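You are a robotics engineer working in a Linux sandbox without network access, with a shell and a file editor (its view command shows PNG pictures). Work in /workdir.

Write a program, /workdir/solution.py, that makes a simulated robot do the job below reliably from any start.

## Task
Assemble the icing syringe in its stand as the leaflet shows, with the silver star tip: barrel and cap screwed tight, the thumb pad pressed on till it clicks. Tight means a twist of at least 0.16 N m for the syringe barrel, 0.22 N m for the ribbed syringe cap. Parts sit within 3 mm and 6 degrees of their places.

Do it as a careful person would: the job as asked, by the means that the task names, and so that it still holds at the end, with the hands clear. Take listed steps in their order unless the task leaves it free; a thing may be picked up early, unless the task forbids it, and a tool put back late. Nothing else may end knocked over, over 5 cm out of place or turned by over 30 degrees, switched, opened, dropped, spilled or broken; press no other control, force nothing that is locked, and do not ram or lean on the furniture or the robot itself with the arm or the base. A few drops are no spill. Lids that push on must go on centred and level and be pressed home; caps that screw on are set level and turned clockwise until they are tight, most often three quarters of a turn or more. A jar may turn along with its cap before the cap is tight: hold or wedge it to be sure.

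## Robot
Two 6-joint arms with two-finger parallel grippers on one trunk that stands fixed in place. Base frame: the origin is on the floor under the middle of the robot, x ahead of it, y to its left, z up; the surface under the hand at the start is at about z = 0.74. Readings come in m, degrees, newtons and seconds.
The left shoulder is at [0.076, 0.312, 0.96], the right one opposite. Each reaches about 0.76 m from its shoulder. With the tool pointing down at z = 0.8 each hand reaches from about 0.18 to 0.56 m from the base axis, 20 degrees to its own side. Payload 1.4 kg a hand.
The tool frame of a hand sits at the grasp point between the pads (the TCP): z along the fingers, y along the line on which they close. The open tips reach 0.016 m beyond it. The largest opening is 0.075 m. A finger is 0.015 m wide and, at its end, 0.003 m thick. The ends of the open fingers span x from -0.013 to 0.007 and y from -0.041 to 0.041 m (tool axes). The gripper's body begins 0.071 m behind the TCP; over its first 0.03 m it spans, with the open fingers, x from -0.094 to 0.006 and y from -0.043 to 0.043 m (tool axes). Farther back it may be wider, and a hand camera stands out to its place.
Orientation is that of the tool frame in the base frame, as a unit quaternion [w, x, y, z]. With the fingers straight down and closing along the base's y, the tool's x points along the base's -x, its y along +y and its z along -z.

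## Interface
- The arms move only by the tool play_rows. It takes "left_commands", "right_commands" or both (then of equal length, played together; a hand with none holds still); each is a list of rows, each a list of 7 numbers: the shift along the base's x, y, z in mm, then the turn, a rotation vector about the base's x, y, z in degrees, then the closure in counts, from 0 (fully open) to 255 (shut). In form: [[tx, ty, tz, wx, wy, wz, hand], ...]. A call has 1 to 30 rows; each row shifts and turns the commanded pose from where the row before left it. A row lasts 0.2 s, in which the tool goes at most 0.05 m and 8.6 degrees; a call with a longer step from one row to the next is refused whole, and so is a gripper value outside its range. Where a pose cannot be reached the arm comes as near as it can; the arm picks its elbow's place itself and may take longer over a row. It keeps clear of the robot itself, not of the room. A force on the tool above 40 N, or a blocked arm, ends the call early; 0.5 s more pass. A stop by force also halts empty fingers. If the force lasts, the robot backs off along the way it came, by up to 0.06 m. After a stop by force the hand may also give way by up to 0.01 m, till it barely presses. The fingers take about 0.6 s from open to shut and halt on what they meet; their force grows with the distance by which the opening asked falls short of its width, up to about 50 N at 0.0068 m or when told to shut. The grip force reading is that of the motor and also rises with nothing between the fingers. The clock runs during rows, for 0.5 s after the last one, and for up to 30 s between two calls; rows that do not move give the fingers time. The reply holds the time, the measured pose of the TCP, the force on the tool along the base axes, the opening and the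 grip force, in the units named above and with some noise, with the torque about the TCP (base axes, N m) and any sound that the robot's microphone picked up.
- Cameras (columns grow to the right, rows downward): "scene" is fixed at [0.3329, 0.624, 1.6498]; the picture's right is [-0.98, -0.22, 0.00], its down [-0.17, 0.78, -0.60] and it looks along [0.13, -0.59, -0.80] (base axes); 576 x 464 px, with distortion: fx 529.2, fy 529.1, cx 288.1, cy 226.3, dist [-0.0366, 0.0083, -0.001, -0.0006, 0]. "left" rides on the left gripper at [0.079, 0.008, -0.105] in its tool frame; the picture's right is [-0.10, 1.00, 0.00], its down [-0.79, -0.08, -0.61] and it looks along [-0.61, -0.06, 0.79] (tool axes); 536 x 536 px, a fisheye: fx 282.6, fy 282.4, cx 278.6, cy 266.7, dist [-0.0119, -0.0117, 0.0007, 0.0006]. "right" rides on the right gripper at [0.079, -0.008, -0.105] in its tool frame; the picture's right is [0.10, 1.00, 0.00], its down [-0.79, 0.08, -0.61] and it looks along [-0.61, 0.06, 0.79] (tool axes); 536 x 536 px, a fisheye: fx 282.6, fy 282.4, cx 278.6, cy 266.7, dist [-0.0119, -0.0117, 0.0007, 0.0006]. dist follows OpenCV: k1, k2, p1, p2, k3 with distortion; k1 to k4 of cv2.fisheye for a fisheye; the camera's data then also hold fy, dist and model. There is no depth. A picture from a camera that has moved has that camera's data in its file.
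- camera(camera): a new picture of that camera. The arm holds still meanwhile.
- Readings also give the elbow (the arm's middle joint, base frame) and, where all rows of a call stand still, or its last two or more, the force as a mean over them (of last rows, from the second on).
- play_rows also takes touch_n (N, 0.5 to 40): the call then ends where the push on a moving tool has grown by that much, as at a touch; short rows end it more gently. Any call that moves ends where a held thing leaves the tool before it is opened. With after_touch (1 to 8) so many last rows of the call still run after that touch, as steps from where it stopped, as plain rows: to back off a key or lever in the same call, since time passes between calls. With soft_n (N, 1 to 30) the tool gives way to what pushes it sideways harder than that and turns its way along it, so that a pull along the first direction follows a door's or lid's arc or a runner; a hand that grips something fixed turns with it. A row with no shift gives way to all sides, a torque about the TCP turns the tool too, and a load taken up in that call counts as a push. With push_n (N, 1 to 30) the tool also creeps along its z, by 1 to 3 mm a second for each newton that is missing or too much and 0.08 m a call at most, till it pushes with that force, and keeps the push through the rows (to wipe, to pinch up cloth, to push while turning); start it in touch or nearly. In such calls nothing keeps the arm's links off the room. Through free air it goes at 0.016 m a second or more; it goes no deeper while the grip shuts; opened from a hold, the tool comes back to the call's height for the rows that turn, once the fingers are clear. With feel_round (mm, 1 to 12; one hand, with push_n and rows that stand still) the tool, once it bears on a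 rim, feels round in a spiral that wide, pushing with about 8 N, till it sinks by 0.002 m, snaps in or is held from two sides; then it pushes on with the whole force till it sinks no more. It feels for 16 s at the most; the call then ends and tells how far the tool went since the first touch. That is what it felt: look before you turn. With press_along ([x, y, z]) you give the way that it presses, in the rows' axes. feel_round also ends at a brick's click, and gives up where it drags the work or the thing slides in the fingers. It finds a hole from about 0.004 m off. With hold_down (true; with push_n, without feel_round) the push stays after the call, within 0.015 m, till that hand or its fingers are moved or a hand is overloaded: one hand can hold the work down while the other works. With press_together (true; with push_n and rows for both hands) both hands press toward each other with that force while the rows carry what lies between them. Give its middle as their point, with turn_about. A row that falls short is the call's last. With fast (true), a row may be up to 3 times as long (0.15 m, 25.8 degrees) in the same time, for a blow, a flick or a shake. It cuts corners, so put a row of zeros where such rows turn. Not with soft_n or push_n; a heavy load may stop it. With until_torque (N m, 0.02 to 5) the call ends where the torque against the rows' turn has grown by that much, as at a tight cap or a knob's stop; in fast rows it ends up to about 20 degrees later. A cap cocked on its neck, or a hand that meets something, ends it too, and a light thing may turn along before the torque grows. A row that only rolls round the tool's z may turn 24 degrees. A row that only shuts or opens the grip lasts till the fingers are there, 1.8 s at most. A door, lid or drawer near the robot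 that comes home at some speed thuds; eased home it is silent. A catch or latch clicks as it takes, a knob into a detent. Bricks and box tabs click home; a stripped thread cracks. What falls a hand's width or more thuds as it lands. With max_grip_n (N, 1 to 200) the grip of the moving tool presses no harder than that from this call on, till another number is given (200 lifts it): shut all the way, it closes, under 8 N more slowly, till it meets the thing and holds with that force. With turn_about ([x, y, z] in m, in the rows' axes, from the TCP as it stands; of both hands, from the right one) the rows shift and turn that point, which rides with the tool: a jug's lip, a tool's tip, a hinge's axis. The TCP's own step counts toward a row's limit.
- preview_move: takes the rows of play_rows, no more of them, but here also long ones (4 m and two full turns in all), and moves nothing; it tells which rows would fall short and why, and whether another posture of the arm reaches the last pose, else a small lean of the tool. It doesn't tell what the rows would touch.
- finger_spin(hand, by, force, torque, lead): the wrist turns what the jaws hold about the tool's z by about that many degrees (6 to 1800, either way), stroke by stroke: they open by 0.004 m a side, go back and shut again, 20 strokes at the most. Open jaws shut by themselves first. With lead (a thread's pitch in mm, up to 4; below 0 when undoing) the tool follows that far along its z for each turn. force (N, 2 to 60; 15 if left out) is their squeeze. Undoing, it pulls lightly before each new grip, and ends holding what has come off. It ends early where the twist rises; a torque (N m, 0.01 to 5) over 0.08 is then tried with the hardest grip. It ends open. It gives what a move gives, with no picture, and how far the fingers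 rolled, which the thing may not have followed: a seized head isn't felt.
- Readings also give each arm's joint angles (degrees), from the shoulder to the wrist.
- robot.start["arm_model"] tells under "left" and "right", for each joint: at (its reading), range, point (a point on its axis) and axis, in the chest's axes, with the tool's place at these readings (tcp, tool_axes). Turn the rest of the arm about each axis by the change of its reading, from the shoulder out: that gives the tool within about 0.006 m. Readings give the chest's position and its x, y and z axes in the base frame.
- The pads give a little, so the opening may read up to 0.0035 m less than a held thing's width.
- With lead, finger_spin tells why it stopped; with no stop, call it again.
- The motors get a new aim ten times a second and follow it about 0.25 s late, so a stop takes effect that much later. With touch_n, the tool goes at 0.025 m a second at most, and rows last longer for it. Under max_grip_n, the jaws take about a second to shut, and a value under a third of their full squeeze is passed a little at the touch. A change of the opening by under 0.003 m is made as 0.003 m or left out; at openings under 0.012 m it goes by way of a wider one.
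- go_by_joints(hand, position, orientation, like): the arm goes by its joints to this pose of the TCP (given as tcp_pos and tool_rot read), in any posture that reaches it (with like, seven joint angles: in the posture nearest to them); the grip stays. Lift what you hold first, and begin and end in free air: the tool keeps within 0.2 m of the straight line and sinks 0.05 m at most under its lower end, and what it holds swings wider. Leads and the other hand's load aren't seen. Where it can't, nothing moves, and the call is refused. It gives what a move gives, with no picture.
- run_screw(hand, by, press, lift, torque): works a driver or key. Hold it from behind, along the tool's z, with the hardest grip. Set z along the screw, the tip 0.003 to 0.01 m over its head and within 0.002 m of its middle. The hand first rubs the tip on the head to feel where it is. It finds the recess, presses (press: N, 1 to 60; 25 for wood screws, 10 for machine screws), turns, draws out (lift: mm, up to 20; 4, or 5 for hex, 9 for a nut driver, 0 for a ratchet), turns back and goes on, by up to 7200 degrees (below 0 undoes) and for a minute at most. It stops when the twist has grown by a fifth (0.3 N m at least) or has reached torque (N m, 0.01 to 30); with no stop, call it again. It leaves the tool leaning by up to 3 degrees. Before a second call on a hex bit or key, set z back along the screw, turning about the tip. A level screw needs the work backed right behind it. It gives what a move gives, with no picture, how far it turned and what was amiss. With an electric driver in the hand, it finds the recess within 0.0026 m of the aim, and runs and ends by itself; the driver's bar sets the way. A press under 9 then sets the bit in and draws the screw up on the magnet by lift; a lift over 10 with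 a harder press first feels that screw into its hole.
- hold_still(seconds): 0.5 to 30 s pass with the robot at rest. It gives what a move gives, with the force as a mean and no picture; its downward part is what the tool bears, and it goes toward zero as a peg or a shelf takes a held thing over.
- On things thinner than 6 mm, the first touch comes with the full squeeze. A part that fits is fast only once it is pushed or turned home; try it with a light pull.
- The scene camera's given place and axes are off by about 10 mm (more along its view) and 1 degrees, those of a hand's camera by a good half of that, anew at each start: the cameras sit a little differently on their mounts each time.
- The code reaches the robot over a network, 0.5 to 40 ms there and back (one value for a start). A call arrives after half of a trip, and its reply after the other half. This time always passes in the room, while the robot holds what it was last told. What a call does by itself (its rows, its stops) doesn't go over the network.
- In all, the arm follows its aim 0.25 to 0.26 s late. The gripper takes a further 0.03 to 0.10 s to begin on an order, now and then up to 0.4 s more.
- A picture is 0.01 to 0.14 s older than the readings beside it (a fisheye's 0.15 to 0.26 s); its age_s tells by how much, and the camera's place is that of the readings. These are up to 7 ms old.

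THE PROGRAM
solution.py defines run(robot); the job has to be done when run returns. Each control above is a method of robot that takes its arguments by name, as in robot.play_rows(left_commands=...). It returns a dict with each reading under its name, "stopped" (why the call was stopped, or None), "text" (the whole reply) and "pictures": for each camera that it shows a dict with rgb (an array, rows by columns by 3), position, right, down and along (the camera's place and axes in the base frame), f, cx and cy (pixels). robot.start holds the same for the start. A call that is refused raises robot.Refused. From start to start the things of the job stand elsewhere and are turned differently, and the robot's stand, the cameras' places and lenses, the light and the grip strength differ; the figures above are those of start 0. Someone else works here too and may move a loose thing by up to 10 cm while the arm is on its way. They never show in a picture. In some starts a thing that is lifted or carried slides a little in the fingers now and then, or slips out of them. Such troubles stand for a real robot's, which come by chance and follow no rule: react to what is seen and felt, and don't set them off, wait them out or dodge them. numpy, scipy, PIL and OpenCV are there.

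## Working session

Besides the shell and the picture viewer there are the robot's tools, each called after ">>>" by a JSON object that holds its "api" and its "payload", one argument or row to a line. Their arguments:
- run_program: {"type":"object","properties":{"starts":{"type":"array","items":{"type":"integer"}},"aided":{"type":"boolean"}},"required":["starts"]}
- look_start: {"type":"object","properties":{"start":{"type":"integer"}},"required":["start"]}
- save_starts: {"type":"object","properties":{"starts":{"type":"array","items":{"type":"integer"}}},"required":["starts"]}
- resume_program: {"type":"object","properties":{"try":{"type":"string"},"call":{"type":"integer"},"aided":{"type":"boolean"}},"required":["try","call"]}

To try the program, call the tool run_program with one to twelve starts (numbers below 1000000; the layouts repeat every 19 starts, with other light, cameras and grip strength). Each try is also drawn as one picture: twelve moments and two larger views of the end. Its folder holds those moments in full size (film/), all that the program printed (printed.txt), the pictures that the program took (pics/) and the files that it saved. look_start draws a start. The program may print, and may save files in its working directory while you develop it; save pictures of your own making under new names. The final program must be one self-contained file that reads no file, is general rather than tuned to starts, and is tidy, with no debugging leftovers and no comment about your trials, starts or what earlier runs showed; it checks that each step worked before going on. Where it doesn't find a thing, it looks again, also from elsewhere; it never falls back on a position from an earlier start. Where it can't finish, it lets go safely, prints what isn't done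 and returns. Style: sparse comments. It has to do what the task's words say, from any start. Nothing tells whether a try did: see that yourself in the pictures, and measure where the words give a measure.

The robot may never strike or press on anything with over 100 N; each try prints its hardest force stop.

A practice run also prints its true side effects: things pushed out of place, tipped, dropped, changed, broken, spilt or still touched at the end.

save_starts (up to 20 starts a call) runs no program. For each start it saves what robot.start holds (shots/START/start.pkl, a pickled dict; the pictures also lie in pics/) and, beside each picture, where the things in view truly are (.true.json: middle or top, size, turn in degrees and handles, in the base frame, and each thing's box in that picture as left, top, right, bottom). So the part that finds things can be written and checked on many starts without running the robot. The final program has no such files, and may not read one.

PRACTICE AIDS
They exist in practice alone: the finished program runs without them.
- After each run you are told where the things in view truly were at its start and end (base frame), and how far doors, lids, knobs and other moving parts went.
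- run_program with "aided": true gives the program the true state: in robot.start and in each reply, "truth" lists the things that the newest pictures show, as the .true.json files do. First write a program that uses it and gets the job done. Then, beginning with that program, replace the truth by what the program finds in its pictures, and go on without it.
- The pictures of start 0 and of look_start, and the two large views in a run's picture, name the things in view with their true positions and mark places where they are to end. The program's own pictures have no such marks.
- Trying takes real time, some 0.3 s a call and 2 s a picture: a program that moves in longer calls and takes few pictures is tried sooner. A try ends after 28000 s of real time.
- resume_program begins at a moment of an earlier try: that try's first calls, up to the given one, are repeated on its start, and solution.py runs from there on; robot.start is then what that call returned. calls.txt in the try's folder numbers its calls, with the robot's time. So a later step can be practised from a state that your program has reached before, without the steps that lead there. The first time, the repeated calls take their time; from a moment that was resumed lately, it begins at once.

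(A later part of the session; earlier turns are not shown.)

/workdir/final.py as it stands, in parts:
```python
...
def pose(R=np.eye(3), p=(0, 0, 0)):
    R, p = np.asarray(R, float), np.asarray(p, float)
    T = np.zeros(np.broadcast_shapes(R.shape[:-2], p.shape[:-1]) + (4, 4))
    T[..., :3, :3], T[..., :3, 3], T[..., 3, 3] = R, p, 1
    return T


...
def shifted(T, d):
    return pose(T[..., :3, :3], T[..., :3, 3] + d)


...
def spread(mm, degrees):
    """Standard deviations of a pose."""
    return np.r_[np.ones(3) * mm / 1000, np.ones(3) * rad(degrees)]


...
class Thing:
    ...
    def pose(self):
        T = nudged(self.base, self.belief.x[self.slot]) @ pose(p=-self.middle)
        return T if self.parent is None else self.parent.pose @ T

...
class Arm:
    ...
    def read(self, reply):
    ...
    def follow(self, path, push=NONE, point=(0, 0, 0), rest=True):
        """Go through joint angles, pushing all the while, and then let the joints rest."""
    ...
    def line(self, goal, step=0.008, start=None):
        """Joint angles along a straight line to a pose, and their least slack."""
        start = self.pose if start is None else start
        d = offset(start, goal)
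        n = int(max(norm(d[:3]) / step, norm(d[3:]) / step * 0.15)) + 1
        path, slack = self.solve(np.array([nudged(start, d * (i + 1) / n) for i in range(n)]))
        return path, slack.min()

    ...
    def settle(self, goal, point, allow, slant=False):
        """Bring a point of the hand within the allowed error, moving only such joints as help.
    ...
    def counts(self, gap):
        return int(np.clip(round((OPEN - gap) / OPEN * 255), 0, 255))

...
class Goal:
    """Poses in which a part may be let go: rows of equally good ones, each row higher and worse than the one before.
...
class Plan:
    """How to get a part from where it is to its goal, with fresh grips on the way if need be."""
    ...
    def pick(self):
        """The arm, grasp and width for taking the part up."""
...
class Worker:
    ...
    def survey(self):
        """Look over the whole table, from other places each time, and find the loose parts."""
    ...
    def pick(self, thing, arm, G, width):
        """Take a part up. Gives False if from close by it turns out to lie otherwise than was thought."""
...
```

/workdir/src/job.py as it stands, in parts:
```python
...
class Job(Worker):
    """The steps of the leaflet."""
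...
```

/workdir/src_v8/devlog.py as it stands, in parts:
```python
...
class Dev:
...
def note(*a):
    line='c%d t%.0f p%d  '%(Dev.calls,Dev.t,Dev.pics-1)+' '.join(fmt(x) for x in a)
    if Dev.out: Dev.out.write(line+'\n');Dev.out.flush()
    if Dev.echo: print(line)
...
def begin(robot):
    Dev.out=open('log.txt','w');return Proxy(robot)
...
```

>>> {"api": "run_program", "payload": {
  "starts": [115,116,117,118,134,135,136,137],
  "aided": true
}}

```text
start 115: the program ran to its end; ended at 179 s after 92 calls; force stops 0; side effects: syringe cream broken; picture: runs/066_start115/film.png
truly, at the start (base frame, m): syringe stand middle [0.507, 0.015, 0.782], turned -179.0 degrees; six-sided syringe nose middle [0.573, 0.199, 0.765], turned 12.0 degrees; collared star tip middle [0.477, 0.221, 0.776], turned 9.0 degrees; chilled buttercream roll middle [0.562, 0.369, 0.781], turned -111.0 degrees; syringe plunger middle [0.515, -0.355, 0.792], turned 176.0 degrees; winged finger grip middle [0.559, -0.204, 0.754], turned -79.0 degrees; syringe barrel middle [0.46, 0.32, 0.772], turned 109.0 degrees; ribbed syringe cap middle [0.522, -0.3, 0.758], turned -90.0 degrees; thumb pad middle [0.59, -0.324, 0.76], turned -45.0 degrees; collared plain tip middle [0.522, 0.237, 0.781], turned -90.0 degrees
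truly, at the end (base frame, m): syringe stand middle [0.507, 0.015, 0.782], turned -179.0 degrees; six-sided syringe nose middle [0.573, 0.199, 0.765], turned 12.0 degrees; collared star tip middle [0.477, 0.221, 0.776], turned 9.0 degrees; chilled buttercream roll middle [0.548, 0.366, 0.781], turned -109.0 degrees; syringe plunger middle [0.515, -0.355, 0.792], turned 176.0 degrees; winged finger grip middle [0.559, -0.204, 0.754], turned -79.0 degrees; syringe barrel middle [0.458, 0.322, 0.772], turned 116.0 degrees; ribbed syringe cap middle [0.522, -0.3, 0.758], turned -90.0 degrees; thumb pad middle [0.59, -0.324, 0.76], turned -45.0 degrees; collared plain tip middle [0.522, 0.237, 0.78], turned -90.0 degrees; syringe parts board middle [0.522, 0.0, 0.763], turned -90.0 degrees

start 116: the program ran to its end; ended at 173 s after 88 calls; force stops 0; side effects: syringe cream broken; picture: runs/066_start116/film.png
truly, at the start (base frame, m): syringe stand middle [0.522, -0.05, 0.782], turned -90.0 degrees; six-sided syringe nose middle [0.557, 0.078, 0.765], turned 31.0 degrees; collared star tip middle [0.485, 0.127, 0.776], turned -13.0 degrees; chilled buttercream roll middle [0.519, 0.369, 0.771], turned -7.0 degrees; syringe plunger middle [0.382, -0.202, 0.751], turned 107.0 degrees; winged finger grip middle [0.547, -0.251, 0.754], turned -30.0 degrees; syringe barrel middle [0.457, 0.281, 0.772], turned -90.0 degrees; ribbed syringe cap middle [0.59, -0.465, 0.754], turned -15.0 degrees; thumb pad middle [0.436, -0.313, 0.75], turned 123.0 degrees; syringe parts board middle [0.522, -0.05, 0.763], turned -90.0 degrees; collared plain tip middle [0.522, 0.187, 0.781], turned -90.0 degrees; syringe leaflet middle [0.763, -0.245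, 0.873], turned -92.0 degrees
truly, at the end (base frame, m): syringe stand middle [0.522, -0.05, 0.782], turned -90.0 degrees; six-sided syringe nose middle [0.557, 0.078, 0.765], turned 31.0 degrees; collared star tip middle [0.485, 0.127, 0.776], turned -13.0 degrees; chilled buttercream roll middle [0.505, 0.368, 0.771], turned -12.0 degrees; syringe plunger middle [0.382, -0.202, 0.751], turned 107.0 degrees; winged finger grip middle [0.547, -0.251, 0.754], turned -30.0 degrees; syringe barrel middle [0.457, 0.281, 0.772], turned -90.0 degrees; ribbed syringe cap middle [0.59, -0.465, 0.754], turned -15.0 degrees; thumb pad middle [0.436, -0.313, 0.75], turned 123.0 degrees; collared plain tip middle [0.522, 0.187, 0.781], turned -90.0 degrees; syringe parts board middle [0.522, -0.05, 0.763], turned -90.0 degrees

start 117: the program ran to its end; ended at 99 s after 44 calls; force stops 0; side effects: none; picture: runs/066_start117/film.png
truly, at the start (base frame, m): syringe stand middle [0.546, 0.006, 0.782], turned 11.0 degrees; six-sided syringe nose middle [0.568, 0.138, 0.765], turned 51.0 degrees; collared star tip middle [0.439, 0.16, 0.766], turned 114.0 degrees; chilled buttercream roll middle [0.458, 0.353, 0.781], turned -37.0 degrees; syringe plunger middle [0.637, -0.107, 0.766], turned 111.0 degrees; winged finger grip middle [0.461, -0.224, 0.754], turned -59.0 degrees; syringe barrel middle [0.545, 0.291, 0.772], turned 47.0 degrees; ribbed syringe cap middle [0.516, -0.333, 0.758], turned 118.0 degrees; thumb pad middle [0.59, -0.323, 0.76], turned 154.0 degrees; collared plain tip middle [0.522, 0.237, 0.781], turned -90.0 degrees; syringe parts board middle [0.522, 0.0, 0.763], turned -90.0 degrees
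truly, at the end (base frame, m): syringe stand middle [0.546, 0.006, 0.782], turned 11.0 degrees; six-sided syringe nose middle [0.568, 0.138, 0.765], turned 51.0 degrees; collared star tip middle [0.439, 0.16, 0.766], turned 114.0 degrees; chilled buttercream roll middle [0.415, 0.353, 0.756], turned -90.0 degrees; syringe plunger middle [0.637, -0.107, 0.766], turned 111.0 degrees; winged finger grip middle [0.461, -0.224, 0.754], turned -59.0 degrees; syringe barrel middle [0.546, 0.293, 0.772], turned 56.0 degrees; ribbed syringe cap middle [0.516, -0.333, 0.758], turned 118.0 degrees; thumb pad middle [0.59, -0.323, 0.76], turned 154.0 degrees; collared plain tip middle [0.522, 0.237, 0.78], turned -90.0 degrees; syringe parts board middle [0.522, 0.0, 0.763], turned -90.0 degrees

start 118: the program ran to its end; ended at 172 s after 86 calls; force stops 0; side effects: syringe cream broken; picture: runs/066_start118/film.png
truly, at the start (base frame, m): syringe stand middle [0.522, -0.1, 0.782], turned -90.0 degrees; six-sided syringe nose middle [0.465, 0.011, 0.765], turned -111.0 degrees; collared star tip middle [0.574, 0.129, 0.776], turned -22.0 degrees; chilled buttercream roll middle [0.481, 0.187, 0.781], turned -4.0 degrees; syringe plunger middle [0.553, -0.195, 0.792], turned 52.0 degrees; winged finger grip middle [0.522, -0.303, 0.754], turned -30.0 degrees; syringe barrel middle [0.687, 0.352, 0.762], turned -157.0 degrees; ribbed syringe cap middle [0.586, -0.471, 0.758], turned -93.0 degrees; thumb pad middle [0.435, -0.429, 0.75], turned 12.0 degrees; collared plain tip middle [0.522, 0.137, 0.781], turned -90.0 degrees
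truly, at the end (base frame, m): syringe stand middle [0.522, -0.1, 0.782], turned -90.0 degrees; six-sided syringe nose middle [0.465, 0.011, 0.765], turned -111.0 degrees; collared star tip middle [0.574, 0.129, 0.776], turned -22.0 degrees; chilled buttercream roll middle [0.472, 0.194, 0.781], turned -12.0 degrees; syringe plunger middle [0.553, -0.195, 0.792], turned 52.0 degrees; winged finger grip middle [0.522, -0.303, 0.754], turned -30.0 degrees; syringe barrel middle [0.687, 0.352, 0.762], turned -157.0 degrees; ribbed syringe cap middle [0.586, -0.471, 0.758], turned -93.0 degrees; thumb pad middle [0.435, -0.429, 0.75], turned 12.0 degrees; collared plain tip middle [0.522, 0.137, 0.78], turned -90.0 degrees; syringe parts board middle [0.522, -0.1, 0.763], turned -90.0 degrees

start 134: the program ran to its end; ended at 105 s after 50 calls; force stops 0; side effects: syringe cream broken; picture: runs/066_start134/film.png
truly, at the start (base frame, m): syringe stand middle [0.507, 0.015, 0.782], turned -179.0 degrees; six-sided syringe nose middle [0.573, 0.199, 0.765], turned 12.0 degrees; collared star tip middle [0.477, 0.221, 0.776], turned 9.0 degrees; chilled buttercream roll middle [0.562, 0.369, 0.781], turned -111.0 degrees; syringe plunger middle [0.515, -0.355, 0.792], turned 176.0 degrees; winged finger grip middle [0.559, -0.204, 0.754], turned -79.0 degrees; syringe barrel middle [0.46, 0.32, 0.772], turned 109.0 degrees; ribbed syringe cap middle [0.522, -0.3, 0.758], turned -90.0 degrees; thumb pad middle [0.59, -0.324, 0.76], turned -45.0 degrees; collared plain tip middle [0.522, 0.237, 0.781], turned -90.0 degrees
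truly, at the end (base frame, m): syringe stand middle [0.507, 0.015, 0.782], turned -179.0 degrees; six-sided syringe nose middle [0.573, 0.199, 0.765], turned 12.0 degrees; collared star tip middle [0.477, 0.221, 0.776], turned 9.0 degrees; chilled buttercream roll middle [0.557, 0.368, 0.781], turned -109.0 degrees; syringe plunger middle [0.515, -0.355, 0.792], turned 176.0 degrees; winged finger grip middle [0.559, -0.204, 0.754], turned -79.0 degrees; syringe barrel middle [0.458, 0.322, 0.772], turned 116.0 degrees; ribbed syringe cap middle [0.522, -0.3, 0.758], turned -90.0 degrees; thumb pad middle [0.59, -0.324, 0.76], turned -45.0 degrees; collared plain tip middle [0.522, 0.237, 0.78], turned -90.0 degrees; syringe parts board middle [0.522, 0.0, 0.763], turned -90.0 degrees

start 135: the program ran to its end; ended at 240 s after 128 calls; force stops 0; side effects: none; picture: runs/066_start135/film.png
truly, at the start (base frame, m): syringe stand middle [0.522, -0.05, 0.782], turned -90.0 degrees; six-sided syringe nose middle [0.557, 0.078, 0.765], turned 31.0 degrees; collared star tip middle [0.485, 0.127, 0.776], turned -13.0 degrees; chilled buttercream roll middle [0.519, 0.369, 0.771], turned -7.0 degrees; syringe plunger middle [0.382, -0.202, 0.751], turned 107.0 degrees; winged finger grip middle [0.547, -0.251, 0.754], turned -30.0 degrees; syringe barrel middle [0.457, 0.281, 0.772], turned -90.0 degrees; ribbed syringe cap middle [0.59, -0.465, 0.754], turned -15.0 degrees; thumb pad middle [0.436, -0.313, 0.75], turned 123.0 degrees; syringe parts board middle [0.522, -0.05, 0.763], turned -90.0 degrees; collared plain tip middle [0.522, 0.187, 0.781], turned -90.0 degrees
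truly, at the end (base frame, m): syringe stand middle [0.522, -0.05, 0.782], turned -90.0 degrees; six-sided syringe nose middle [0.557, 0.078, 0.765], turned 31.0 degrees; collared star tip middle [0.485, 0.127, 0.776], turned -13.0 degrees; chilled buttercream roll middle [0.496, 0.367, 0.771], turned -12.0 degrees; syringe plunger middle [0.382, -0.202, 0.751], turned 107.0 degrees; winged finger grip middle [0.547, -0.251, 0.754], turned -30.0 degrees; syringe barrel middle [0.457, 0.281, 0.772], turned -90.0 degrees; ribbed syringe cap middle [0.59, -0.465, 0.754], turned -15.0 degrees; thumb pad middle [0.436, -0.313, 0.75], turned 123.0 degrees; collared plain tip middle [0.522, 0.187, 0.781], turned -90.0 degrees; syringe parts board middle [0.522, -0.05, 0.763], turned -90.0 degrees

start 136: the program ran to its end; ended at 102 s after 47 calls; force stops 0; side effects: syringe cream broken; picture: runs/066_start136/film.png
truly, at the start (base frame, m): syringe stand middle [0.546, 0.006, 0.782], turned 11.0 degrees; six-sided syringe nose middle [0.568, 0.138, 0.765], turned 51.0 degrees; collared star tip middle [0.439, 0.16, 0.766], turned 114.0 degrees; chilled buttercream roll middle [0.458, 0.353, 0.781], turned -37.0 degrees; winged finger grip middle [0.461, -0.224, 0.754], turned -59.0 degrees; syringe barrel middle [0.545, 0.291, 0.772], turned 47.0 degrees; ribbed syringe cap middle [0.516, -0.333, 0.758], turned 118.0 degrees; thumb pad middle [0.59, -0.323, 0.76], turned 154.0 degrees; collared plain tip middle [0.522, 0.237, 0.781], turned -90.0 degrees; syringe parts board middle [0.522, 0.0, 0.763], turned -90.0 degrees
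truly, at the end (base frame, m): syringe stand middle [0.546, 0.006, 0.782], turned 11.0 degrees; six-sided syringe nose middle [0.568, 0.138, 0.765], turned 51.0 degrees; collared star tip middle [0.439, 0.16, 0.766], turned 114.0 degrees; chilled buttercream roll middle [0.414, 0.353, 0.756], turned -90.0 degrees; syringe plunger middle [0.637, -0.107, 0.766], turned 111.0 degrees; winged finger grip middle [0.461, -0.224, 0.754], turned -59.0 degrees; syringe barrel middle [0.546, 0.293, 0.772], turned 56.0 degrees; ribbed syringe cap middle [0.516, -0.333, 0.758], turned 118.0 degrees; thumb pad middle [0.59, -0.323, 0.76], turned 154.0 degrees; collared plain tip middle [0.522, 0.237, 0.78], turned -90.0 degrees; syringe parts board middle [0.522, 0.0, 0.763], turned -90.0 degrees

start 137: the program ran to its end; ended at 104 s after 50 calls; force stops 0; side effects: syringe cream broken; picture: runs/066_start137/film.png
truly, at the start (base frame, m): syringe stand middle [0.522, -0.1, 0.782], turned -90.0 degrees; six-sided syringe nose middle [0.465, 0.011, 0.765], turned -111.0 degrees; collared star tip middle [0.574, 0.129, 0.776], turned -22.0 degrees; chilled buttercream roll middle [0.481, 0.187, 0.781], turned -4.0 degrees; syringe plunger middle [0.553, -0.195, 0.792], turned 52.0 degrees; winged finger grip middle [0.522, -0.303, 0.754], turned -30.0 degrees; syringe barrel middle [0.687, 0.352, 0.762], turned -157.0 degrees; ribbed syringe cap middle [0.586, -0.471, 0.758], turned -93.0 degrees; thumb pad middle [0.435, -0.429, 0.75], turned 12.0 degrees; syringe parts board middle [0.522, -0.1, 0.763], turned -90.0 degrees; collared plain tip middle [0.522, 0.137, 0.781], turned -90.0 degrees; syringe leaflet middle [0.74, -0.333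, 0.873], turned -90.0 degrees
truly, at the end (base frame, m): syringe stand middle [0.522, -0.1, 0.782], turned -90.0 degrees; six-sided syringe nose middle [0.465, 0.011, 0.765], turned -111.0 degrees; collared star tip middle [0.574, 0.129, 0.776], turned -22.0 degrees; chilled buttercream roll middle [0.475, 0.189, 0.781], turned 2.0 degrees; syringe plunger middle [0.553, -0.195, 0.792], turned 52.0 degrees; winged finger grip middle [0.522, -0.303, 0.754], turned -30.0 degrees; syringe barrel middle [0.687, 0.352, 0.762], turned -157.0 degrees; ribbed syringe cap middle [0.586, -0.471, 0.758], turned -93.0 degrees; thumb pad middle [0.435, -0.429, 0.75], turned 12.0 degrees; collared plain tip middle [0.522, 0.137, 0.78], turned -90.0 degrees; syringe parts board middle [0.522, -0.1, 0.763], turned -90.0 degrees
```

```bash
cd /workdir && for r in runs/066_*; do echo "-- $r"; grep -h MODE $r/log.txt | awk '{printf "%s %s>%s>%s%s | ", $7,$8,$9,$10,($11?">"$11:""); if(NR%4==0) print ""}'; echo; done
```

```text
-- runs/066_start115
1.7s 30.0/0.9>30.0/0.6>29.3/1.1 | 2.3s 29.3/16.4>28.1/2.2>28.1/2.7 | 1.7s 31.2/1.3>31.2/1.6>26.6/3.6 | 2.4s 25.8/10.9>23.2/5.1>23.2/4.4 | 
2.2s 25.8/1.3>25.8/1.4>25.8/1.7 | 2.6s 24.3/3.7>24.3/3.5>24.3/3.8 | 2.2s 25.5/2.2>25.5/1.8>25.5/1.9 | 2.0s 27.0/1.2>27.0/1.6>27.0/1.7 | 
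1.9s 27.0/0.9>27.4/1.5>27.4/1.8 | 1.9s 27.4/1.5>27.4/2.1>27.4/1.0 | 2.6s 23.6/12.7>22.8/5.4>22.8/5.0 | 2.1s 25.1/1.3>25.1/1.4>25.1/1.2 | 
1.9s 25.5/9.0>23.9/3.1>23.9/3.3 | 2.5s 23.2/16.8>22.0/5.3>22.0/5.3 | 
-- runs/066_start116
1.8s 31.0/0.2>26.6/4.0>26.6/4.5 | 2.0s 29.8/0.7>29.8/1.1>29.8/1.0 | 1.7s 29.9/0.4>29.9/0.3>29.9/0.8 | 1.7s 30.1/0.6>30.1/1.0>30.1/1.0 | 
1.8s 30.2/0.8>25.9/4.8>23.5/5.5 | 2.0s 26.7/1.7>26.9/0.5>26.9/0.7 | 1.9s 27.0/1.3>27.0/1.8>27.0/1.2 | 2.1s 27.4/1.1>27.4/1.5>27.4/1.6 | 
2.4s 24.6/3.7>24.6/3.7>24.6/2.9 | 2.0s 26.9/1.0>27.0/1.8>27.0/1.0 | 1.9s 27.2/0.7>27.2/1.2>27.2/1.1 | 1.9s 25.8/6.9>25.0/3.0>25.0/3.2 | 
2.0s 27.0/1.5>27.0/1.6>27.0/1.2 | 1.9s 27.4/0.9>21.0/5.0>21.1/5.8 | 
-- runs/066_start117
1.7s 30.3/0.8>30.3/1.1>30.3/0.9 | 1.5s 29.6/6.4>27.9/2.7>27.9/3.0 | 3.3s 0.0/0.0>0.0/0.1>0.0/0.1 | 
-- runs/066_start118
1.7s 30.1/1.2>30.1/1.3>30.1/0.9 | 1.7s 30.3/0.8>30.3/0.5>30.3/1.0 | 1.7s 30.4/0.6>23.4/6.3>23.7/5.2 | 2.0s 26.8/1.3>26.8/1.2>26.8/1.3 | 
1.9s 27.1/0.2>27.1/0.6>27.1/1.1 | 1.9s 27.1/0.9>27.1/0.6>27.3/0.6 | 1.9s 27.4/1.0>27.4/0.4>27.4/0.8 | 1.9s 27.4/1.0>23.6/5.2>23.6/5.6 | 
1.9s 26.8/1.0>26.7/1.2>26.8/1.7 | 1.9s 27.1/1.3>27.1/1.3>27.1/1.8 | 1.9s 28.3/1.6>28.3/0.9>23.7/4.6 | 1.9s 27.9/0.2>27.8/0.8>27.9/1.2 | 
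1.9s 27.1/0.3>27.1/1.0>27.1/1.5 | 1.9s 28.2/0.9>19.6/5.6>20.1/6.1 | 
-- runs/066_start134
1.7s 28.1/11.3>25.8/5.9>25.8/6.1 | 1.8s 27.0/5.3>27.0/4.2>27.0/4.2 | 1.7s 27.4/5.5>26.6/3.6>27.0/3.7 | 1.7s 27.7/2.8>24.3/7.1>24.3/7.0 | 
1.8s 27.4/2.8>20.5/6.6>20.5/6.9 | 
-- runs/066_start135
2.0s 27.4/5.1>27.1/3.6>27.1/4.1 | 1.7s 28.1/3.0>27.7/2.2>27.7/2.9 | 2.1s 27.7/3.0>27.7/2.8>27.7/2.0 | 1.9s 27.7/2.9>27.7/2.6>27.7/3.1 | 
1.5s 28.4/2.7>25.4/6.3>25.4/5.7 | 1.9s 27.7/12.2>25.1/5.7>25.1/6.1 | 1.9s 25.4/6.6>25.1/6.0>25.1/6.1 | 1.9s 25.4/6.8>25.1/6.2>25.1/6.1 | 
1.9s 27.1/11.3>24.8/6.1>24.8/6.4 | 1.9s 27.4/7.9>24.8/6.0>24.8/6.3 | 1.9s 26.4/10.5>24.4/6.2>24.4/6.4 | 2.1s 25.1/9.9>24.4/6.7>24.4/6.3 | 
1.9s 26.4/2.9>26.4/3.5>26.4/2.7 | 2.1s 26.4/2.0>26.4/2.6>26.4/3.0 | 1.7s 26.4/3.1>26.4/2.7>26.4/3.0 | 1.8s 26.7/3.1>26.4/2.7>26.4/2.7 | 
1.9s 25.7/12.1>24.4/6.1>24.4/6.4 | 1.9s 24.8/5.2>24.4/4.2>24.4/4.4 | 1.9s 23.8/5.4>23.8/4.8>23.8/5.2 | 1.9s 25.4/1.6>22.8/6.2>22.8/6.2 | 
2.1s 24.1/12.3>22.8/6.5>22.8/6.5 | 2.1s 24.8/2.5>23.8/3.5>23.8/4.0 | 1.9s 23.8/5.4>23.4/3.7>23.4/3.3 | 2.1s 22.8/8.4>22.1/4.7>22.1/5.4 | 

-- runs/066_start136
1.7s 27.3/5.5>27.0/4.6>27.0/4.3>27.0/4.0 | 1.9s 27.0/12.2>23.7/1.8>22.5/6.1>22.8/6.1 | 3.3s 0.0/0.2>0.0/0.1>0.0/0.1>0.0/0.0 | 
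-- runs/066_start137
1.7s 28.8/2.4>28.6/1.3>28.6/1.8>28.8/2.3 | 1.7s 27.0/5.5>26.8/3.8>26.8/4.0>26.8/4.2 | 1.6s 28.4/3.1>28.4/2.3>28.4/2.4>28.4/1.7 | 1.9s 26.2/10.5>22.6/9.6>21.6/5.7>21.6/5.8 | 
```

```bash
cd /workdir && grep -c TEXT runs/061_start{51,52,74,111}/log.txt; cat > x_grip8.py <<'E'
import sys,os,time
os.environ['OMP_NUM_THREADS']=os.environ['OPENBLAS_NUM_THREADS']='1'
sys.path[:0]=['/workdir/src']
from devlog import *
from job import *
import job,work
class Done(Exception): pass
MODES={115:(4,.028),116:(4,.028),117:(1,.030),118:(1,.030),134:(2.5,.029),135:(2.5,.029),136:(4,0),137:(4,0)}
def run(robot):
    limit,hold=MODES[int(os.getcwd().split('start')[-1])]
    raw=robot;robot=begin(robot);w=Job(robot);w.survey();roll=w.scene['roll']
    plain=Arm.set_gap
    def state(arm): return '%.1f/%.1f'%(arm.gap*1e3,arm.reply[arm.side+'_grasp_force'])+'!'*bool(arm.reply['stopped'])
    def set_gap(arm,gap,newtons=200):
        if gap: return plain(arm,gap,newtons)
        for k in range(50):
            plain(arm,0.052);plain(arm,0.046);t=Dev.t;arm.closure=arm.counts(hold)
            arm.read(robot.play_rows(**{arm.side+'_commands':[[0]*6+[255]]+[[0]*6+[arm.closure]]*bool(hold)},max_grip_n=limit))
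            out=['%.1fs'%(Dev.t-t),state(arm)]
            for n in (6,16):
                arm.read(robot.play_rows(**{arm.side+'_commands':[[0,0,0.2*(-1)**i,0,0,0,arm.closure] for i in range(n)]}));out.append(state(arm))
            note('MODE',limit,hold,*out)
            if arm.gap<0.0235: break
        plain(arm,0.046)
        raise Done
    Arm.set_gap=set_gap
    arm,G,width=Plan(w.scene,roll,Goal(pose(p=[.28,-.04,.88])[None,None],0.06)).pick()
    with suppress(Done): w.pick(roll,arm,G,width)
E
cp x_grip8.py solution.py
cat > gs.sh <<'E'
for r in runs/$1_*; do echo "-- $r $(grep -h -m1 MODE $r/log.txt | awk '{print $5,$6}') n=$(grep -c MODE $r/log.txt)"; grep -h MODE $r/log.txt | head -${N:-50} | awk '{split($8,a,"/");split($NF,b,"/"); s=$8; if (a[1]-b[1]>0.45||b[1]-a[1]>0.45||$0~/!/) {for(i=9;i<=NF;i++) s=s">"$i}; printf "%s ",s}'; echo; done
E
chmod +x gs.sh
```

```text
runs/061_start51/log.txt:1
runs/061_start52/log.txt:2
runs/061_start74/log.txt:1
runs/061_start111/log.txt:0
```

>>> {"api": "run_program", "payload": {
  "starts": [115,116,117,118,134,135,136,137],
  "aided": true
}}

```text
start 115: the program ran to its end; ended at 564 s after 282 calls; force stops 0; side effects: syringe cream broken; picture: runs/067_start115/film.png
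truly, at the start (base frame, m): syringe stand middle [0.507, 0.015, 0.782], turned -179.0 degrees; six-sided syringe nose middle [0.573, 0.199, 0.765], turned 12.0 degrees; collared star tip middle [0.477, 0.221, 0.776], turned 9.0 degrees; chilled buttercream roll middle [0.562, 0.369, 0.781], turned -111.0 degrees; syringe plunger middle [0.515, -0.355, 0.792], turned 176.0 degrees; winged finger grip middle [0.559, -0.204, 0.754], turned -79.0 degrees; syringe barrel middle [0.46, 0.32, 0.772], turned 109.0 degrees; ribbed syringe cap middle [0.522, -0.3, 0.758], turned -90.0 degrees; thumb pad middle [0.59, -0.324, 0.76], turned -45.0 degrees; collared plain tip middle [0.522, 0.237, 0.781], turned -90.0 degrees
truly, at the end (base frame, m): syringe stand middle [0.507, 0.015, 0.782], turned -179.0 degrees; six-sided syringe nose middle [0.573, 0.199, 0.765], turned 12.0 degrees; collared star tip middle [0.477, 0.221, 0.776], turned 9.0 degrees; chilled buttercream roll middle [0.563, 0.369, 0.781], turned -109.0 degrees; syringe plunger middle [0.515, -0.355, 0.792], turned 176.0 degrees; winged finger grip middle [0.559, -0.204, 0.754], turned -79.0 degrees; syringe barrel middle [0.458, 0.322, 0.772], turned 116.0 degrees; ribbed syringe cap middle [0.522, -0.3, 0.758], turned -90.0 degrees; thumb pad middle [0.59, -0.324, 0.76], turned -45.0 degrees; collared plain tip middle [0.522, 0.237, 0.78], turned -90.0 degrees; syringe parts board middle [0.522, 0.0, 0.763], turned -90.0 degrees

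start 116: the program ran to its end; ended at 550 s after 286 calls; force stops 0; side effects: none; picture: runs/067_start116/film.png
truly, at the start (base frame, m): syringe stand middle [0.522, -0.05, 0.782], turned -90.0 degrees; six-sided syringe nose middle [0.557, 0.078, 0.765], turned 31.0 degrees; collared star tip middle [0.485, 0.127, 0.776], turned -13.0 degrees; chilled buttercream roll middle [0.519, 0.369, 0.771], turned -7.0 degrees; syringe plunger middle [0.382, -0.202, 0.751], turned 107.0 degrees; winged finger grip middle [0.547, -0.251, 0.754], turned -30.0 degrees; syringe barrel middle [0.457, 0.281, 0.772], turned -90.0 degrees; ribbed syringe cap middle [0.59, -0.465, 0.754], turned -15.0 degrees; thumb pad middle [0.436, -0.313, 0.75], turned 123.0 degrees; syringe parts board middle [0.522, -0.05, 0.763], turned -90.0 degrees; collared plain tip middle [0.522, 0.187, 0.781], turned -90.0 degrees; syringe leaflet middle [0.763, -0.245, 0.873], turned -92.0 degrees
truly, at the end (base frame, m): syringe stand middle [0.522, -0.05, 0.782], turned -90.0 degrees; six-sided syringe nose middle [0.557, 0.078, 0.765], turned 31.0 degrees; collared star tip middle [0.485, 0.127, 0.776], turned -13.0 degrees; chilled buttercream roll middle [0.52, 0.369, 0.771], turned -12.0 degrees; syringe plunger middle [0.382, -0.202, 0.751], turned 107.0 degrees; winged finger grip middle [0.547, -0.251, 0.754], turned -30.0 degrees; syringe barrel middle [0.457, 0.281, 0.772], turned -90.0 degrees; ribbed syringe cap middle [0.59, -0.465, 0.754], turned -15.0 degrees; thumb pad middle [0.436, -0.313, 0.75], turned 123.0 degrees; collared plain tip middle [0.522, 0.187, 0.781], turned -90.0 degrees; syringe parts board middle [0.522, -0.05, 0.763], turned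 -90.0 degrees

start 117: the program ran to its end; ended at 568 s after 280 calls; force stops 0; side effects: syringe cream broken; picture: runs/067_start117/film.png
truly, at the start (base frame, m): syringe stand middle [0.546, 0.006, 0.782], turned 11.0 degrees; six-sided syringe nose middle [0.568, 0.138, 0.765], turned 51.0 degrees; collared star tip middle [0.439, 0.16, 0.766], turned 114.0 degrees; chilled buttercream roll middle [0.458, 0.353, 0.781], turned -37.0 degrees; syringe plunger middle [0.637, -0.107, 0.766], turned 111.0 degrees; winged finger grip middle [0.461, -0.224, 0.754], turned -59.0 degrees; syringe barrel middle [0.545, 0.291, 0.772], turned 47.0 degrees; ribbed syringe cap middle [0.516, -0.333, 0.758], turned 118.0 degrees; thumb pad middle [0.59, -0.323, 0.76], turned 154.0 degrees; collared plain tip middle [0.522, 0.237, 0.781], turned -90.0 degrees; syringe parts board middle [0.522, 0.0, 0.763], turned -90.0 degrees
truly, at the end (base frame, m): syringe stand middle [0.546, 0.006, 0.782], turned 11.0 degrees; six-sided syringe nose middle [0.568, 0.138, 0.765], turned 51.0 degrees; collared star tip middle [0.439, 0.16, 0.766], turned 114.0 degrees; chilled buttercream roll middle [0.459, 0.354, 0.781], turned -33.0 degrees; syringe plunger middle [0.637, -0.107, 0.766], turned 111.0 degrees; winged finger grip middle [0.461, -0.224, 0.754], turned -59.0 degrees; syringe barrel middle [0.546, 0.293, 0.772], turned 56.0 degrees; ribbed syringe cap middle [0.516, -0.333, 0.758], turned 118.0 degrees; thumb pad middle [0.59, -0.323, 0.76], turned 154.0 degrees; collared plain tip middle [0.522, 0.237, 0.78], turned -90.0 degrees; syringe parts board middle [0.522, 0.0, 0.763], turned -90.0 degrees

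start 118: the program ran to its end; ended at 545 s after 282 calls; force stops 0; side effects: none; picture: runs/067_start118/film.png
truly, at the start (base frame, m): syringe stand middle [0.522, -0.1, 0.782], turned -90.0 degrees; six-sided syringe nose middle [0.465, 0.011, 0.765], turned -111.0 degrees; collared star tip middle [0.574, 0.129, 0.776], turned -22.0 degrees; chilled buttercream roll middle [0.481, 0.187, 0.781], turned -4.0 degrees; syringe plunger middle [0.553, -0.195, 0.792], turned 52.0 degrees; winged finger grip middle [0.522, -0.303, 0.754], turned -30.0 degrees; syringe barrel middle [0.687, 0.352, 0.762], turned -157.0 degrees; ribbed syringe cap middle [0.586, -0.471, 0.758], turned -93.0 degrees; thumb pad middle [0.435, -0.429, 0.75], turned 12.0 degrees; collared plain tip middle [0.522, 0.137, 0.781], turned -90.0 degrees
truly, at the end (base frame, m): syringe stand middle [0.522, -0.1, 0.782], turned -90.0 degrees; six-sided syringe nose middle [0.465, 0.011, 0.765], turned -111.0 degrees; collared star tip middle [0.574, 0.129, 0.776], turned -22.0 degrees; chilled buttercream roll middle [0.481, 0.186, 0.781], turned -12.0 degrees; syringe plunger middle [0.553, -0.195, 0.792], turned 52.0 degrees; winged finger grip middle [0.522, -0.303, 0.754], turned -30.0 degrees; syringe barrel middle [0.687, 0.352, 0.762], turned -157.0 degrees; ribbed syringe cap middle [0.586, -0.471, 0.758], turned -93.0 degrees; thumb pad middle [0.435, -0.429, 0.75], turned 12.0 degrees; collared plain tip middle [0.522, 0.137, 0.78], turned -90.0 degrees; syringe parts board middle [0.522, -0.1, 0.763], turned -90.0 degrees

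start 134: the program ran to its end; ended at 556 s after 280 calls; force stops 0; side effects: syringe cream broken; picture: runs/067_start134/film.png
truly, at the start (base frame, m): syringe stand middle [0.507, 0.015, 0.782], turned -179.0 degrees; six-sided syringe nose middle [0.573, 0.199, 0.765], turned 12.0 degrees; collared star tip middle [0.477, 0.221, 0.776], turned 9.0 degrees; chilled buttercream roll middle [0.562, 0.369, 0.781], turned -111.0 degrees; syringe plunger middle [0.515, -0.355, 0.792], turned 176.0 degrees; winged finger grip middle [0.559, -0.204, 0.754], turned -79.0 degrees; syringe barrel middle [0.46, 0.32, 0.772], turned 109.0 degrees; ribbed syringe cap middle [0.522, -0.3, 0.758], turned -90.0 degrees; thumb pad middle [0.59, -0.324, 0.76], turned -45.0 degrees; collared plain tip middle [0.522, 0.237, 0.781], turned -90.0 degrees
truly, at the end (base frame, m): syringe stand middle [0.507, 0.015, 0.782], turned -179.0 degrees; six-sided syringe nose middle [0.573, 0.199, 0.765], turned 12.0 degrees; collared star tip middle [0.477, 0.221, 0.776], turned 9.0 degrees; chilled buttercream roll middle [0.564, 0.367, 0.781], turned -109.0 degrees; syringe plunger middle [0.515, -0.355, 0.792], turned 176.0 degrees; winged finger grip middle [0.559, -0.204, 0.754], turned -79.0 degrees; syringe barrel middle [0.458, 0.322, 0.772], turned 116.0 degrees; ribbed syringe cap middle [0.522, -0.3, 0.758], turned -90.0 degrees; thumb pad middle [0.59, -0.324, 0.76], turned -45.0 degrees; collared plain tip middle [0.522, 0.237, 0.78], turned -90.0 degrees; syringe parts board middle [0.522, 0.0, 0.763], turned -90.0 degrees

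start 135: the program crashed; ended at 67 s after 25 calls; force stops 0; side effects: none; picture: runs/067_start135/film.png
truly, at the start (base frame, m): syringe stand middle [0.522, -0.05, 0.782], turned -90.0 degrees; six-sided syringe nose middle [0.557, 0.078, 0.765], turned 31.0 degrees; collared star tip middle [0.485, 0.127, 0.776], turned -13.0 degrees; chilled buttercream roll middle [0.519, 0.369, 0.771], turned -7.0 degrees; syringe plunger middle [0.382, -0.202, 0.751], turned 107.0 degrees; winged finger grip middle [0.547, -0.251, 0.754], turned -30.0 degrees; syringe barrel middle [0.457, 0.281, 0.772], turned -90.0 degrees; ribbed syringe cap middle [0.59, -0.465, 0.754], turned -15.0 degrees; thumb pad middle [0.436, -0.313, 0.75], turned 123.0 degrees; syringe parts board middle [0.522, -0.05, 0.763], turned -90.0 degrees; collared plain tip middle [0.522, 0.187, 0.781], turned -90.0 degrees
truly, at the end (base frame, m): syringe stand middle [0.522, -0.05, 0.782], turned -90.0 degrees; six-sided syringe nose middle [0.557, 0.078, 0.765], turned 31.0 degrees; collared star tip middle [0.485, 0.127, 0.776], turned -13.0 degrees; chilled buttercream roll middle [0.569, 0.408, 0.771], turned -13.0 degrees; syringe plunger middle [0.382, -0.202, 0.751], turned 107.0 degrees; winged finger grip middle [0.547, -0.251, 0.754], turned -30.0 degrees; syringe barrel middle [0.457, 0.281, 0.772], turned -90.0 degrees; ribbed syringe cap middle [0.59, -0.465, 0.754], turned -15.0 degrees; thumb pad middle [0.436, -0.313, 0.75], turned 123.0 degrees; collared plain tip middle [0.522, 0.187, 0.781], turned -90.0 degrees; syringe parts board middle [0.522, -0.05, 0.763], turned -90.0 degrees
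Traceback (most recent call last):
  File "solution.py", line 28, in run
    with suppress(Done): w.pick(roll,arm,G,width)
                         ~~~~~~^^^^^^^^^^^^^^^^^^
  File "/workdir/src/work.py", line 115, in pick
    self.look(arm, thing, doubt=True, least=0.55 if len(thing.failed) == 1 else 0.3)
    ~~~~~~~~~^^^^^^^^^^^^^^^^^^^^^^^^^^^^^^^^^^^^^^^^^^^^^^^^^^^^^^^^^^^^^^^^^^^^^^^
  File "/workdir/src/work.py", line 43, in look
    raise Stuck('the %s is not where it was' % thing.name)
route.Stuck: the roll is not where it was

start 136: the program ran to its end; ended at 533 s after 280 calls; force stops 0; side effects: none; picture: runs/067_start136/film.png
truly, at the start (base frame, m): syringe stand middle [0.546, 0.006, 0.782], turned 11.0 degrees; six-sided syringe nose middle [0.568, 0.138, 0.765], turned 51.0 degrees; collared star tip middle [0.439, 0.16, 0.766], turned 114.0 degrees; chilled buttercream roll middle [0.458, 0.353, 0.781], turned -37.0 degrees; winged finger grip middle [0.461, -0.224, 0.754], turned -59.0 degrees; syringe barrel middle [0.545, 0.291, 0.772], turned 47.0 degrees; ribbed syringe cap middle [0.516, -0.333, 0.758], turned 118.0 degrees; thumb pad middle [0.59, -0.323, 0.76], turned 154.0 degrees; collared plain tip middle [0.522, 0.237, 0.781], turned -90.0 degrees; syringe parts board middle [0.522, 0.0, 0.763], turned -90.0 degrees
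truly, at the end (base frame, m): syringe stand middle [0.546, 0.006, 0.782], turned 11.0 degrees; six-sided syringe nose middle [0.568, 0.138, 0.765], turned 51.0 degrees; collared star tip middle [0.439, 0.16, 0.766], turned 114.0 degrees; chilled buttercream roll middle [0.46, 0.353, 0.781], turned -26.0 degrees; syringe plunger middle [0.637, -0.107, 0.766], turned 111.0 degrees; winged finger grip middle [0.461, -0.224, 0.754], turned -59.0 degrees; syringe barrel middle [0.546, 0.293, 0.772], turned 56.0 degrees; ribbed syringe cap middle [0.516, -0.333, 0.758], turned 118.0 degrees; thumb pad middle [0.59, -0.323, 0.76], turned 154.0 degrees; collared plain tip middle [0.522, 0.237, 0.78], turned -90.0 degrees; syringe parts board middle [0.522, 0.0, 0.763], turned -90.0 degrees

start 137: the program ran to its end; ended at 530 s after 280 calls; force stops 0; side effects: none; picture: runs/067_start137/film.png
truly, at the start (base frame, m): syringe stand middle [0.522, -0.1, 0.782], turned -90.0 degrees; six-sided syringe nose middle [0.465, 0.011, 0.765], turned -111.0 degrees; collared star tip middle [0.574, 0.129, 0.776], turned -22.0 degrees; chilled buttercream roll middle [0.481, 0.187, 0.781], turned -4.0 degrees; syringe plunger middle [0.553, -0.195, 0.792], turned 52.0 degrees; winged finger grip middle [0.522, -0.303, 0.754], turned -30.0 degrees; syringe barrel middle [0.687, 0.352, 0.762], turned -157.0 degrees; ribbed syringe cap middle [0.586, -0.471, 0.758], turned -93.0 degrees; thumb pad middle [0.435, -0.429, 0.75], turned 12.0 degrees; syringe parts board middle [0.522, -0.1, 0.763], turned -90.0 degrees; collared plain tip middle [0.522, 0.137, 0.781], turned -90.0 degrees; syringe leaflet middle [0.74, -0.333, 0.873], turned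 -90.0 degrees
truly, at the end (base frame, m): syringe stand middle [0.522, -0.1, 0.782], turned -90.0 degrees; six-sided syringe nose middle [0.465, 0.011, 0.765], turned -111.0 degrees; collared star tip middle [0.574, 0.129, 0.776], turned -22.0 degrees; chilled buttercream roll middle [0.482, 0.185, 0.781], turned 3.0 degrees; syringe plunger middle [0.553, -0.195, 0.792], turned 52.0 degrees; winged finger grip middle [0.522, -0.303, 0.754], turned -30.0 degrees; syringe barrel middle [0.687, 0.352, 0.762], turned -157.0 degrees; ribbed syringe cap middle [0.586, -0.471, 0.758], turned -93.0 degrees; thumb pad middle [0.435, -0.429, 0.75], turned 12.0 degrees; collared plain tip middle [0.522, 0.137, 0.78], turned -90.0 degrees; syringe parts board middle [0.522, -0.1, 0.763], turned -90.0 degrees
```

```bash
cd /workdir && ./gs.sh 067
```

```text
-- runs/067_start115 4 0.028 n=50
27.0/3.4 27.0/4.0 25.8/5.7>28.5/2.2>28.5/1.4 26.6/4.1 28.1/0.0 28.1/0.1 28.1/0.2 28.1/0.0 28.1/0.0 28.5/0.1 28.5/0.0 28.1/0.1 28.1/0.0 28.9/0.1 27.0/1.6 28.1/0.1 27.4/0.7 28.1/0.0 28.5/0.0 28.5/0.0 28.9/0.0 27.0/0.3 28.5/0.0 26.6/1.0 26.6/0.9 27.0/0.9 27.4/0.6 28.1/0.1 28.5/0.1 26.6/0.8 28.5/0.1 28.1/0.1 28.1/0.1 28.1/0.0 28.5/0.0 26.6/0.6 28.5/0.1 28.1/0.1 28.1/0.0 28.1/0.2 28.1/0.4 28.1/0.4 27.4/0.4 28.9/0.0 27.0/1.4 27.0/0.7 27.4/0.7 28.5/0.1 28.9/0.1 27.0/0.7 
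-- runs/067_start116 4 0.028 n=50
25.9/6.9>28.3/2.4>28.3/1.6 25.9/5.4!>28.0/2.5>28.0/2.6 25.8/5.7>28.3/2.0>28.3/1.6 25.8/5.2>28.3/2.2>28.3/1.5 25.8/5.0>28.3/2.0>28.3/1.8 28.0/2.4 27.7/1.8 27.5/2.8 27.5/2.2 27.4/2.7 28.2/1.0 25.6/4.7>28.2/1.2>28.2/1.3 27.8/2.4 27.5/2.5 27.4/2.3 28.2/2.2 27.8/1.7 27.5/2.6 27.4/2.7 28.2/1.3 27.8/2.4 27.5/2.9 28.2/1.9 25.6/5.3>28.3/1.6>28.3/1.1 27.8/2.8 27.5/2.2 27.4/2.5 27.4/2.8 28.2/1.9 27.7/2.0 27.5/2.4 28.2/1.9 27.8/1.8 27.5/1.8 27.4/2.3 27.2/2.8 27.8/1.4 27.5/2.2 27.4/2.4 27.4/2.3 28.0/1.7 27.7/2.4 27.5/2.0 27.4/2.4 28.2/1.7 25.4/5.3>28.2/1.9>28.2/1.1 27.8/2.2 27.5/2.3 27.4/2.4 28.2/2.0 
-- runs/067_start117 1 0.03 n=50
30.3/0.6 30.3/1.0 30.3/0.6 29.6/1.7 29.9/1.0 29.9/0.6 30.3/0.9 30.3/0.7 30.9/0.5>28.2/2.2>28.2/2.1 27.9/2.9!>28.2/2.1>28.2/2.5 30.3/0.5 30.6/0.8 32.6/0.1>29.6/1.3>29.6/1.3 29.9/0.9 30.3/1.0 27.9/3.6>29.9/0.5>29.9/0.1 30.3/0.0 28.6/0.7 27.9/0.7 30.6/0.0 30.9/1.2>28.6/0.6>28.2/0.5 30.6/0.0 27.9/1.1 28.2/1.1 30.6/0.0 30.3/0.1 30.6/0.1 30.3/0.0 30.6/0.1 30.3/0.1 30.6/0.0 30.3/0.1 30.6/0.1 30.3/0.0 30.3/0.1 30.6/0.0 30.3/0.1 30.6/0.1 30.3/0.0 30.6/0.0 30.3/0.0 30.6/0.0 27.9/1.5 30.6/0.1 27.9/0.5 30.3/0.1 30.6/0.1 27.9/0.7 30.6/0.1 30.6/0.1 
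-- runs/067_start118 1 0.03 n=50
30.1/1.3 30.4/0.7 30.0/1.2 30.0/1.2 30.3/0.9 30.4/1.1 29.7/1.5 30.0/1.0 30.1/0.8 30.4/1.1 30.4/1.1 29.7/0.4 30.4/0.0 29.7/1.2 29.8/0.9 30.1/0.6 30.3/1.0 30.4/0.4 30.6/1.4 29.8/1.1 27.4/3.0>30.4/0.5>30.4/1.1 29.8/1.6 30.0/0.4 27.6/3.1!>29.8/1.0>29.8/0.8 27.4/3.3!>33.9/0.0>30.1/1.2 30.7/0.4>30.0/1.8!>29.8/1.4 30.0/0.8 30.1/0.5 27.6/2.2>30.1/0.1>30.1/0.1 28.2/0.3 30.4/0.2 30.7/0.0 30.1/0.0 30.4/0.1 30.6/0.1 28.1/1.1 30.4/0.1 30.1/0.1 30.4/0.0 30.6/0.0 30.1/0.0 30.4/0.1 28.5/0.7 28.1/0.9 28.3/0.8 30.7/0.0 30.1/0.1 30.4/0.0 29.5/0.8 30.4/0.1 
-- runs/067_start134 2.5 0.029 n=50
27.0/4.0>29.3/0.8>29.3/1.1 27.0/3.2>27.7/2.6>27.7/3.1 29.3/0.1 29.6/0.1 27.7/2.3 27.7/1.8 28.1/2.1 27.4/0.9 29.3/0.2 29.6/0.0 27.4/0.6 30.0/0.0 28.1/0.6 29.3/0.1 29.3/0.0 27.7/1.1 29.6/0.0 30.0/0.0 29.3/0.1 27.4/1.0 27.7/1.1 28.1/1.1 27.4/0.9 30.0/0.1 28.1/1.2 27.7/2.5 27.7/1.1 27.4/1.4 29.3/0.0 29.6/0.1 28.1/0.5 27.4/1.3 27.7/1.1 30.0/0.1 28.1/0.7 28.1/0.9 29.6/0.0 29.6/0.0 27.4/0.5 27.7/1.8 29.6/0.0 27.7/1.0 27.4/1.6 27.4/0.7 29.6/0.1 28.1/0.9 27.4/0.7 27.7/0.7 30.0/0.0 30.0/0.2 
-- runs/067_start135  n=0

-- runs/067_start136 4 0 n=50
27.0/4.9 27.3/5.6 27.0/5.0 27.3/6.1>26.7/4.0>26.7/3.7 27.0/5.4 27.0/5.9 27.0/5.7 27.0/5.9 27.0/5.0 27.0/5.5 28.5/2.4>25.5/6.7>25.5/6.4 27.0/6.2 27.0/12.0>25.5/6.5>25.5/6.2 27.0/5.9>26.4/4.6>26.4/4.7 26.7/13.0>25.5/6.5>25.5/6.2 28.5/2.8>25.5/6.5>25.5/6.7 25.2/7.2 26.4/8.4>24.9/7.2>24.9/7.8 27.6/2.9 26.7/4.6 28.2/2.2>25.2/6.2>25.2/6.1 26.7/8.7>25.2/6.1>25.2/6.8 27.9/2.5>24.9/6.6>24.9/6.6 26.4/12.4>24.9/7.2>24.9/6.9 27.6/2.3>24.9/7.2>24.9/6.9 26.7/12.2>25.2/5.8>25.2/6.3 25.5/6.5 27.9/2.1>24.9/6.5>24.9/6.4 26.4/7.3>24.9/6.5>24.9/6.6 27.6/2.5>24.9/6.9>24.9/7.0 25.5/7.5 25.8/5.9 25.5/6.5 25.8/10.4>24.9/6.4>24.9/7.0 25.5/5.4 25.2/6.7 25.8/10.5>24.9/6.5>24.9/6.3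 25.8/8.1 25.5/7.4 27.9/2.2>24.9/6.5>24.9/6.8 26.1/9.1>25.5/5.5>25.5/5.4 25.5/7.0 26.4/9.8>25.5/5.8>25.5/5.4 26.1/10.7>25.2/6.2>25.2/6.0 26.4/12.4>24.9/6.8>24.9/6.6 25.8/8.3 26.1/7.5>25.5/4.6>25.5/4.9 25.8/7.8>25.2/7.1>25.2/5.4 25.5/7.8 25.8/8.2>24.9/6.4>24.9/7.0 
-- runs/067_start137 4 0 n=50
28.8/1.9>25.6/5.8>25.6/6.5 27.2/7.0 27.0/5.4 27.0/5.0 27.2/7.1>26.6/4.4>26.6/3.7 28.4/3.9>25.4/6.7>25.4/6.4 26.8/6.6 26.0/7.6 26.4/10.0>25.6/5.6>25.6/6.2 26.8/5.7 28.4/3.6>25.2/6.5>25.2/6.8 28.2/2.9>24.4/7.1>24.4/7.7 25.4/8.6>24.8/5.8>24.8/5.9 26.6/12.1>24.6/6.8>24.6/7.0 25.4/7.1 25.8/8.8>25.2/5.5>25.2/4.6 25.6/10.8>24.8/5.9>24.8/6.6 27.6/3.2>24.6/7.2>24.6/6.6 26.4/11.6>24.4/7.3>24.4/6.8 27.2/12.4>24.8/5.8>24.8/6.1 25.2/8.9>24.6/6.2>24.6/6.6 25.4/11.5>24.6/6.9>24.6/6.9 26.4/17.0>23.8/8.0>23.8/7.9 25.0/4.9 25.0/8.9>24.4/6.2>24.4/6.1 25.6/10.8>24.6/5.3>24.6/5.9 24.8/9.6 25.6/6.6 25.6/11.5>24.6/5.4>24.6/5.9 24.8/10.1 25.6/10.4>24.6/5.5>24.6/6.0 25.2/12.2>24.4/6.4>24.4/6.1 26.0/8.1>25.2/4.1>25.2/4.1 25.6/6.0 25.6/6.6 25.2/10.2>24.4/5.9>24.6/5.6 25.8/10.5>24.6/5.2>24.6/5.2 25.4/9.6>24.4/6.4>24.4/6.0 25.8/8.1>25.2/5.0>25.2/4.2 24.8/5.2 25.2/10.8>24.4/5.7>24.4/6.0 25.2/3.8 25.6/5.1 26.2/9.9>25.2/4.3>25.2/3.8 25.6/10.9>24.4/5.4>24.4/5.3 25.4/8.8>24.6/5.4>24.6/5.7 25.8/10.5>24.8/5.0>24.8/4.4 25.2/5.3 25.8/13.5>24.4/6.4>24.4/5.8 25.4/9.3>24.6/4.9>24.6/5.2 
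```

```bash
cd /workdir && cat > x_grip9.py <<'E'
import sys,os,time
os.environ['OMP_NUM_THREADS']=os.environ['OPENBLAS_NUM_THREADS']='1'
sys.path[:0]=['/workdir/src']
from devlog import *
from job import *
import job,work
class Done(Exception): pass
MODES={115:'U',116:'U',118:'U',117:'V',119:'V',134:'W',137:'W',154:'W'}
def run(robot):
    mode=MODES[int(os.getcwd().split('start')[-1])]
    raw=robot;robot=begin(robot);w=Job(robot);roll=w.scene['roll']
    plain=Arm.set_gap
    def state(arm): return '%.1f/%.1f'%(arm.gap*1e3,arm.reply[arm.side+'_grasp_force'])+'!'*bool(arm.reply['stopped'])
    def where(): return np.array([t['centre'] for t in Dev.last['truth'] if 'roll' in t['name']][0])
    def set_gap(arm,gap,newtons=200):
        if gap: return plain(arm,gap,newtons)
        first,c0=arm.pose,where()
        for k in range(40):
            if mode!='V': plain(arm,0.052)
            plain(arm,0.046)
            here=shifted(first,(where()-c0)*[1,1,0])
            if norm(where()-c0)>0.06 or abs(where()-c0)[2]>0.005: break
            arm.settle(here,here[:3,3],spread([1.5,1.5,1.2],2));here=arm.pose
            t=Dev.t;plain(arm,0,4)
            out=['%.1fs'%(Dev.t-t),state(arm)]
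            if mode!='U':
                arm.read(robot.play_rows(**{arm.side+'_commands':[[0,0,0.2*(-1)**i,0,0,0,arm.closure] for i in range(6)]}));out.append(state(arm))
            if mode!='V':
                arm.follow(arm.line(shifted(here,0.024*Z),0.008)[0]);out.append(state(arm))
                arm.follow(arm.line(shifted(here,0.001*Z),0.004)[0]);out.append(state(arm))
            note('MODE',mode,4,*out)
            if arm.gap<0.0232: break
        plain(arm,0.046)
        raise Done
    Arm.set_gap=set_gap
    for _ in range(3):
        w.survey()
        arm,G,width=Plan(w.scene,roll,Goal(pose(p=[.28,-.04,.88])[None,None],0.06)).pick()
        try: w.pick(roll,arm,G,width)
        except Stuck: continue
        except Done: return
E
cp x_grip9.py solution.py
```

```text
(no output)
```

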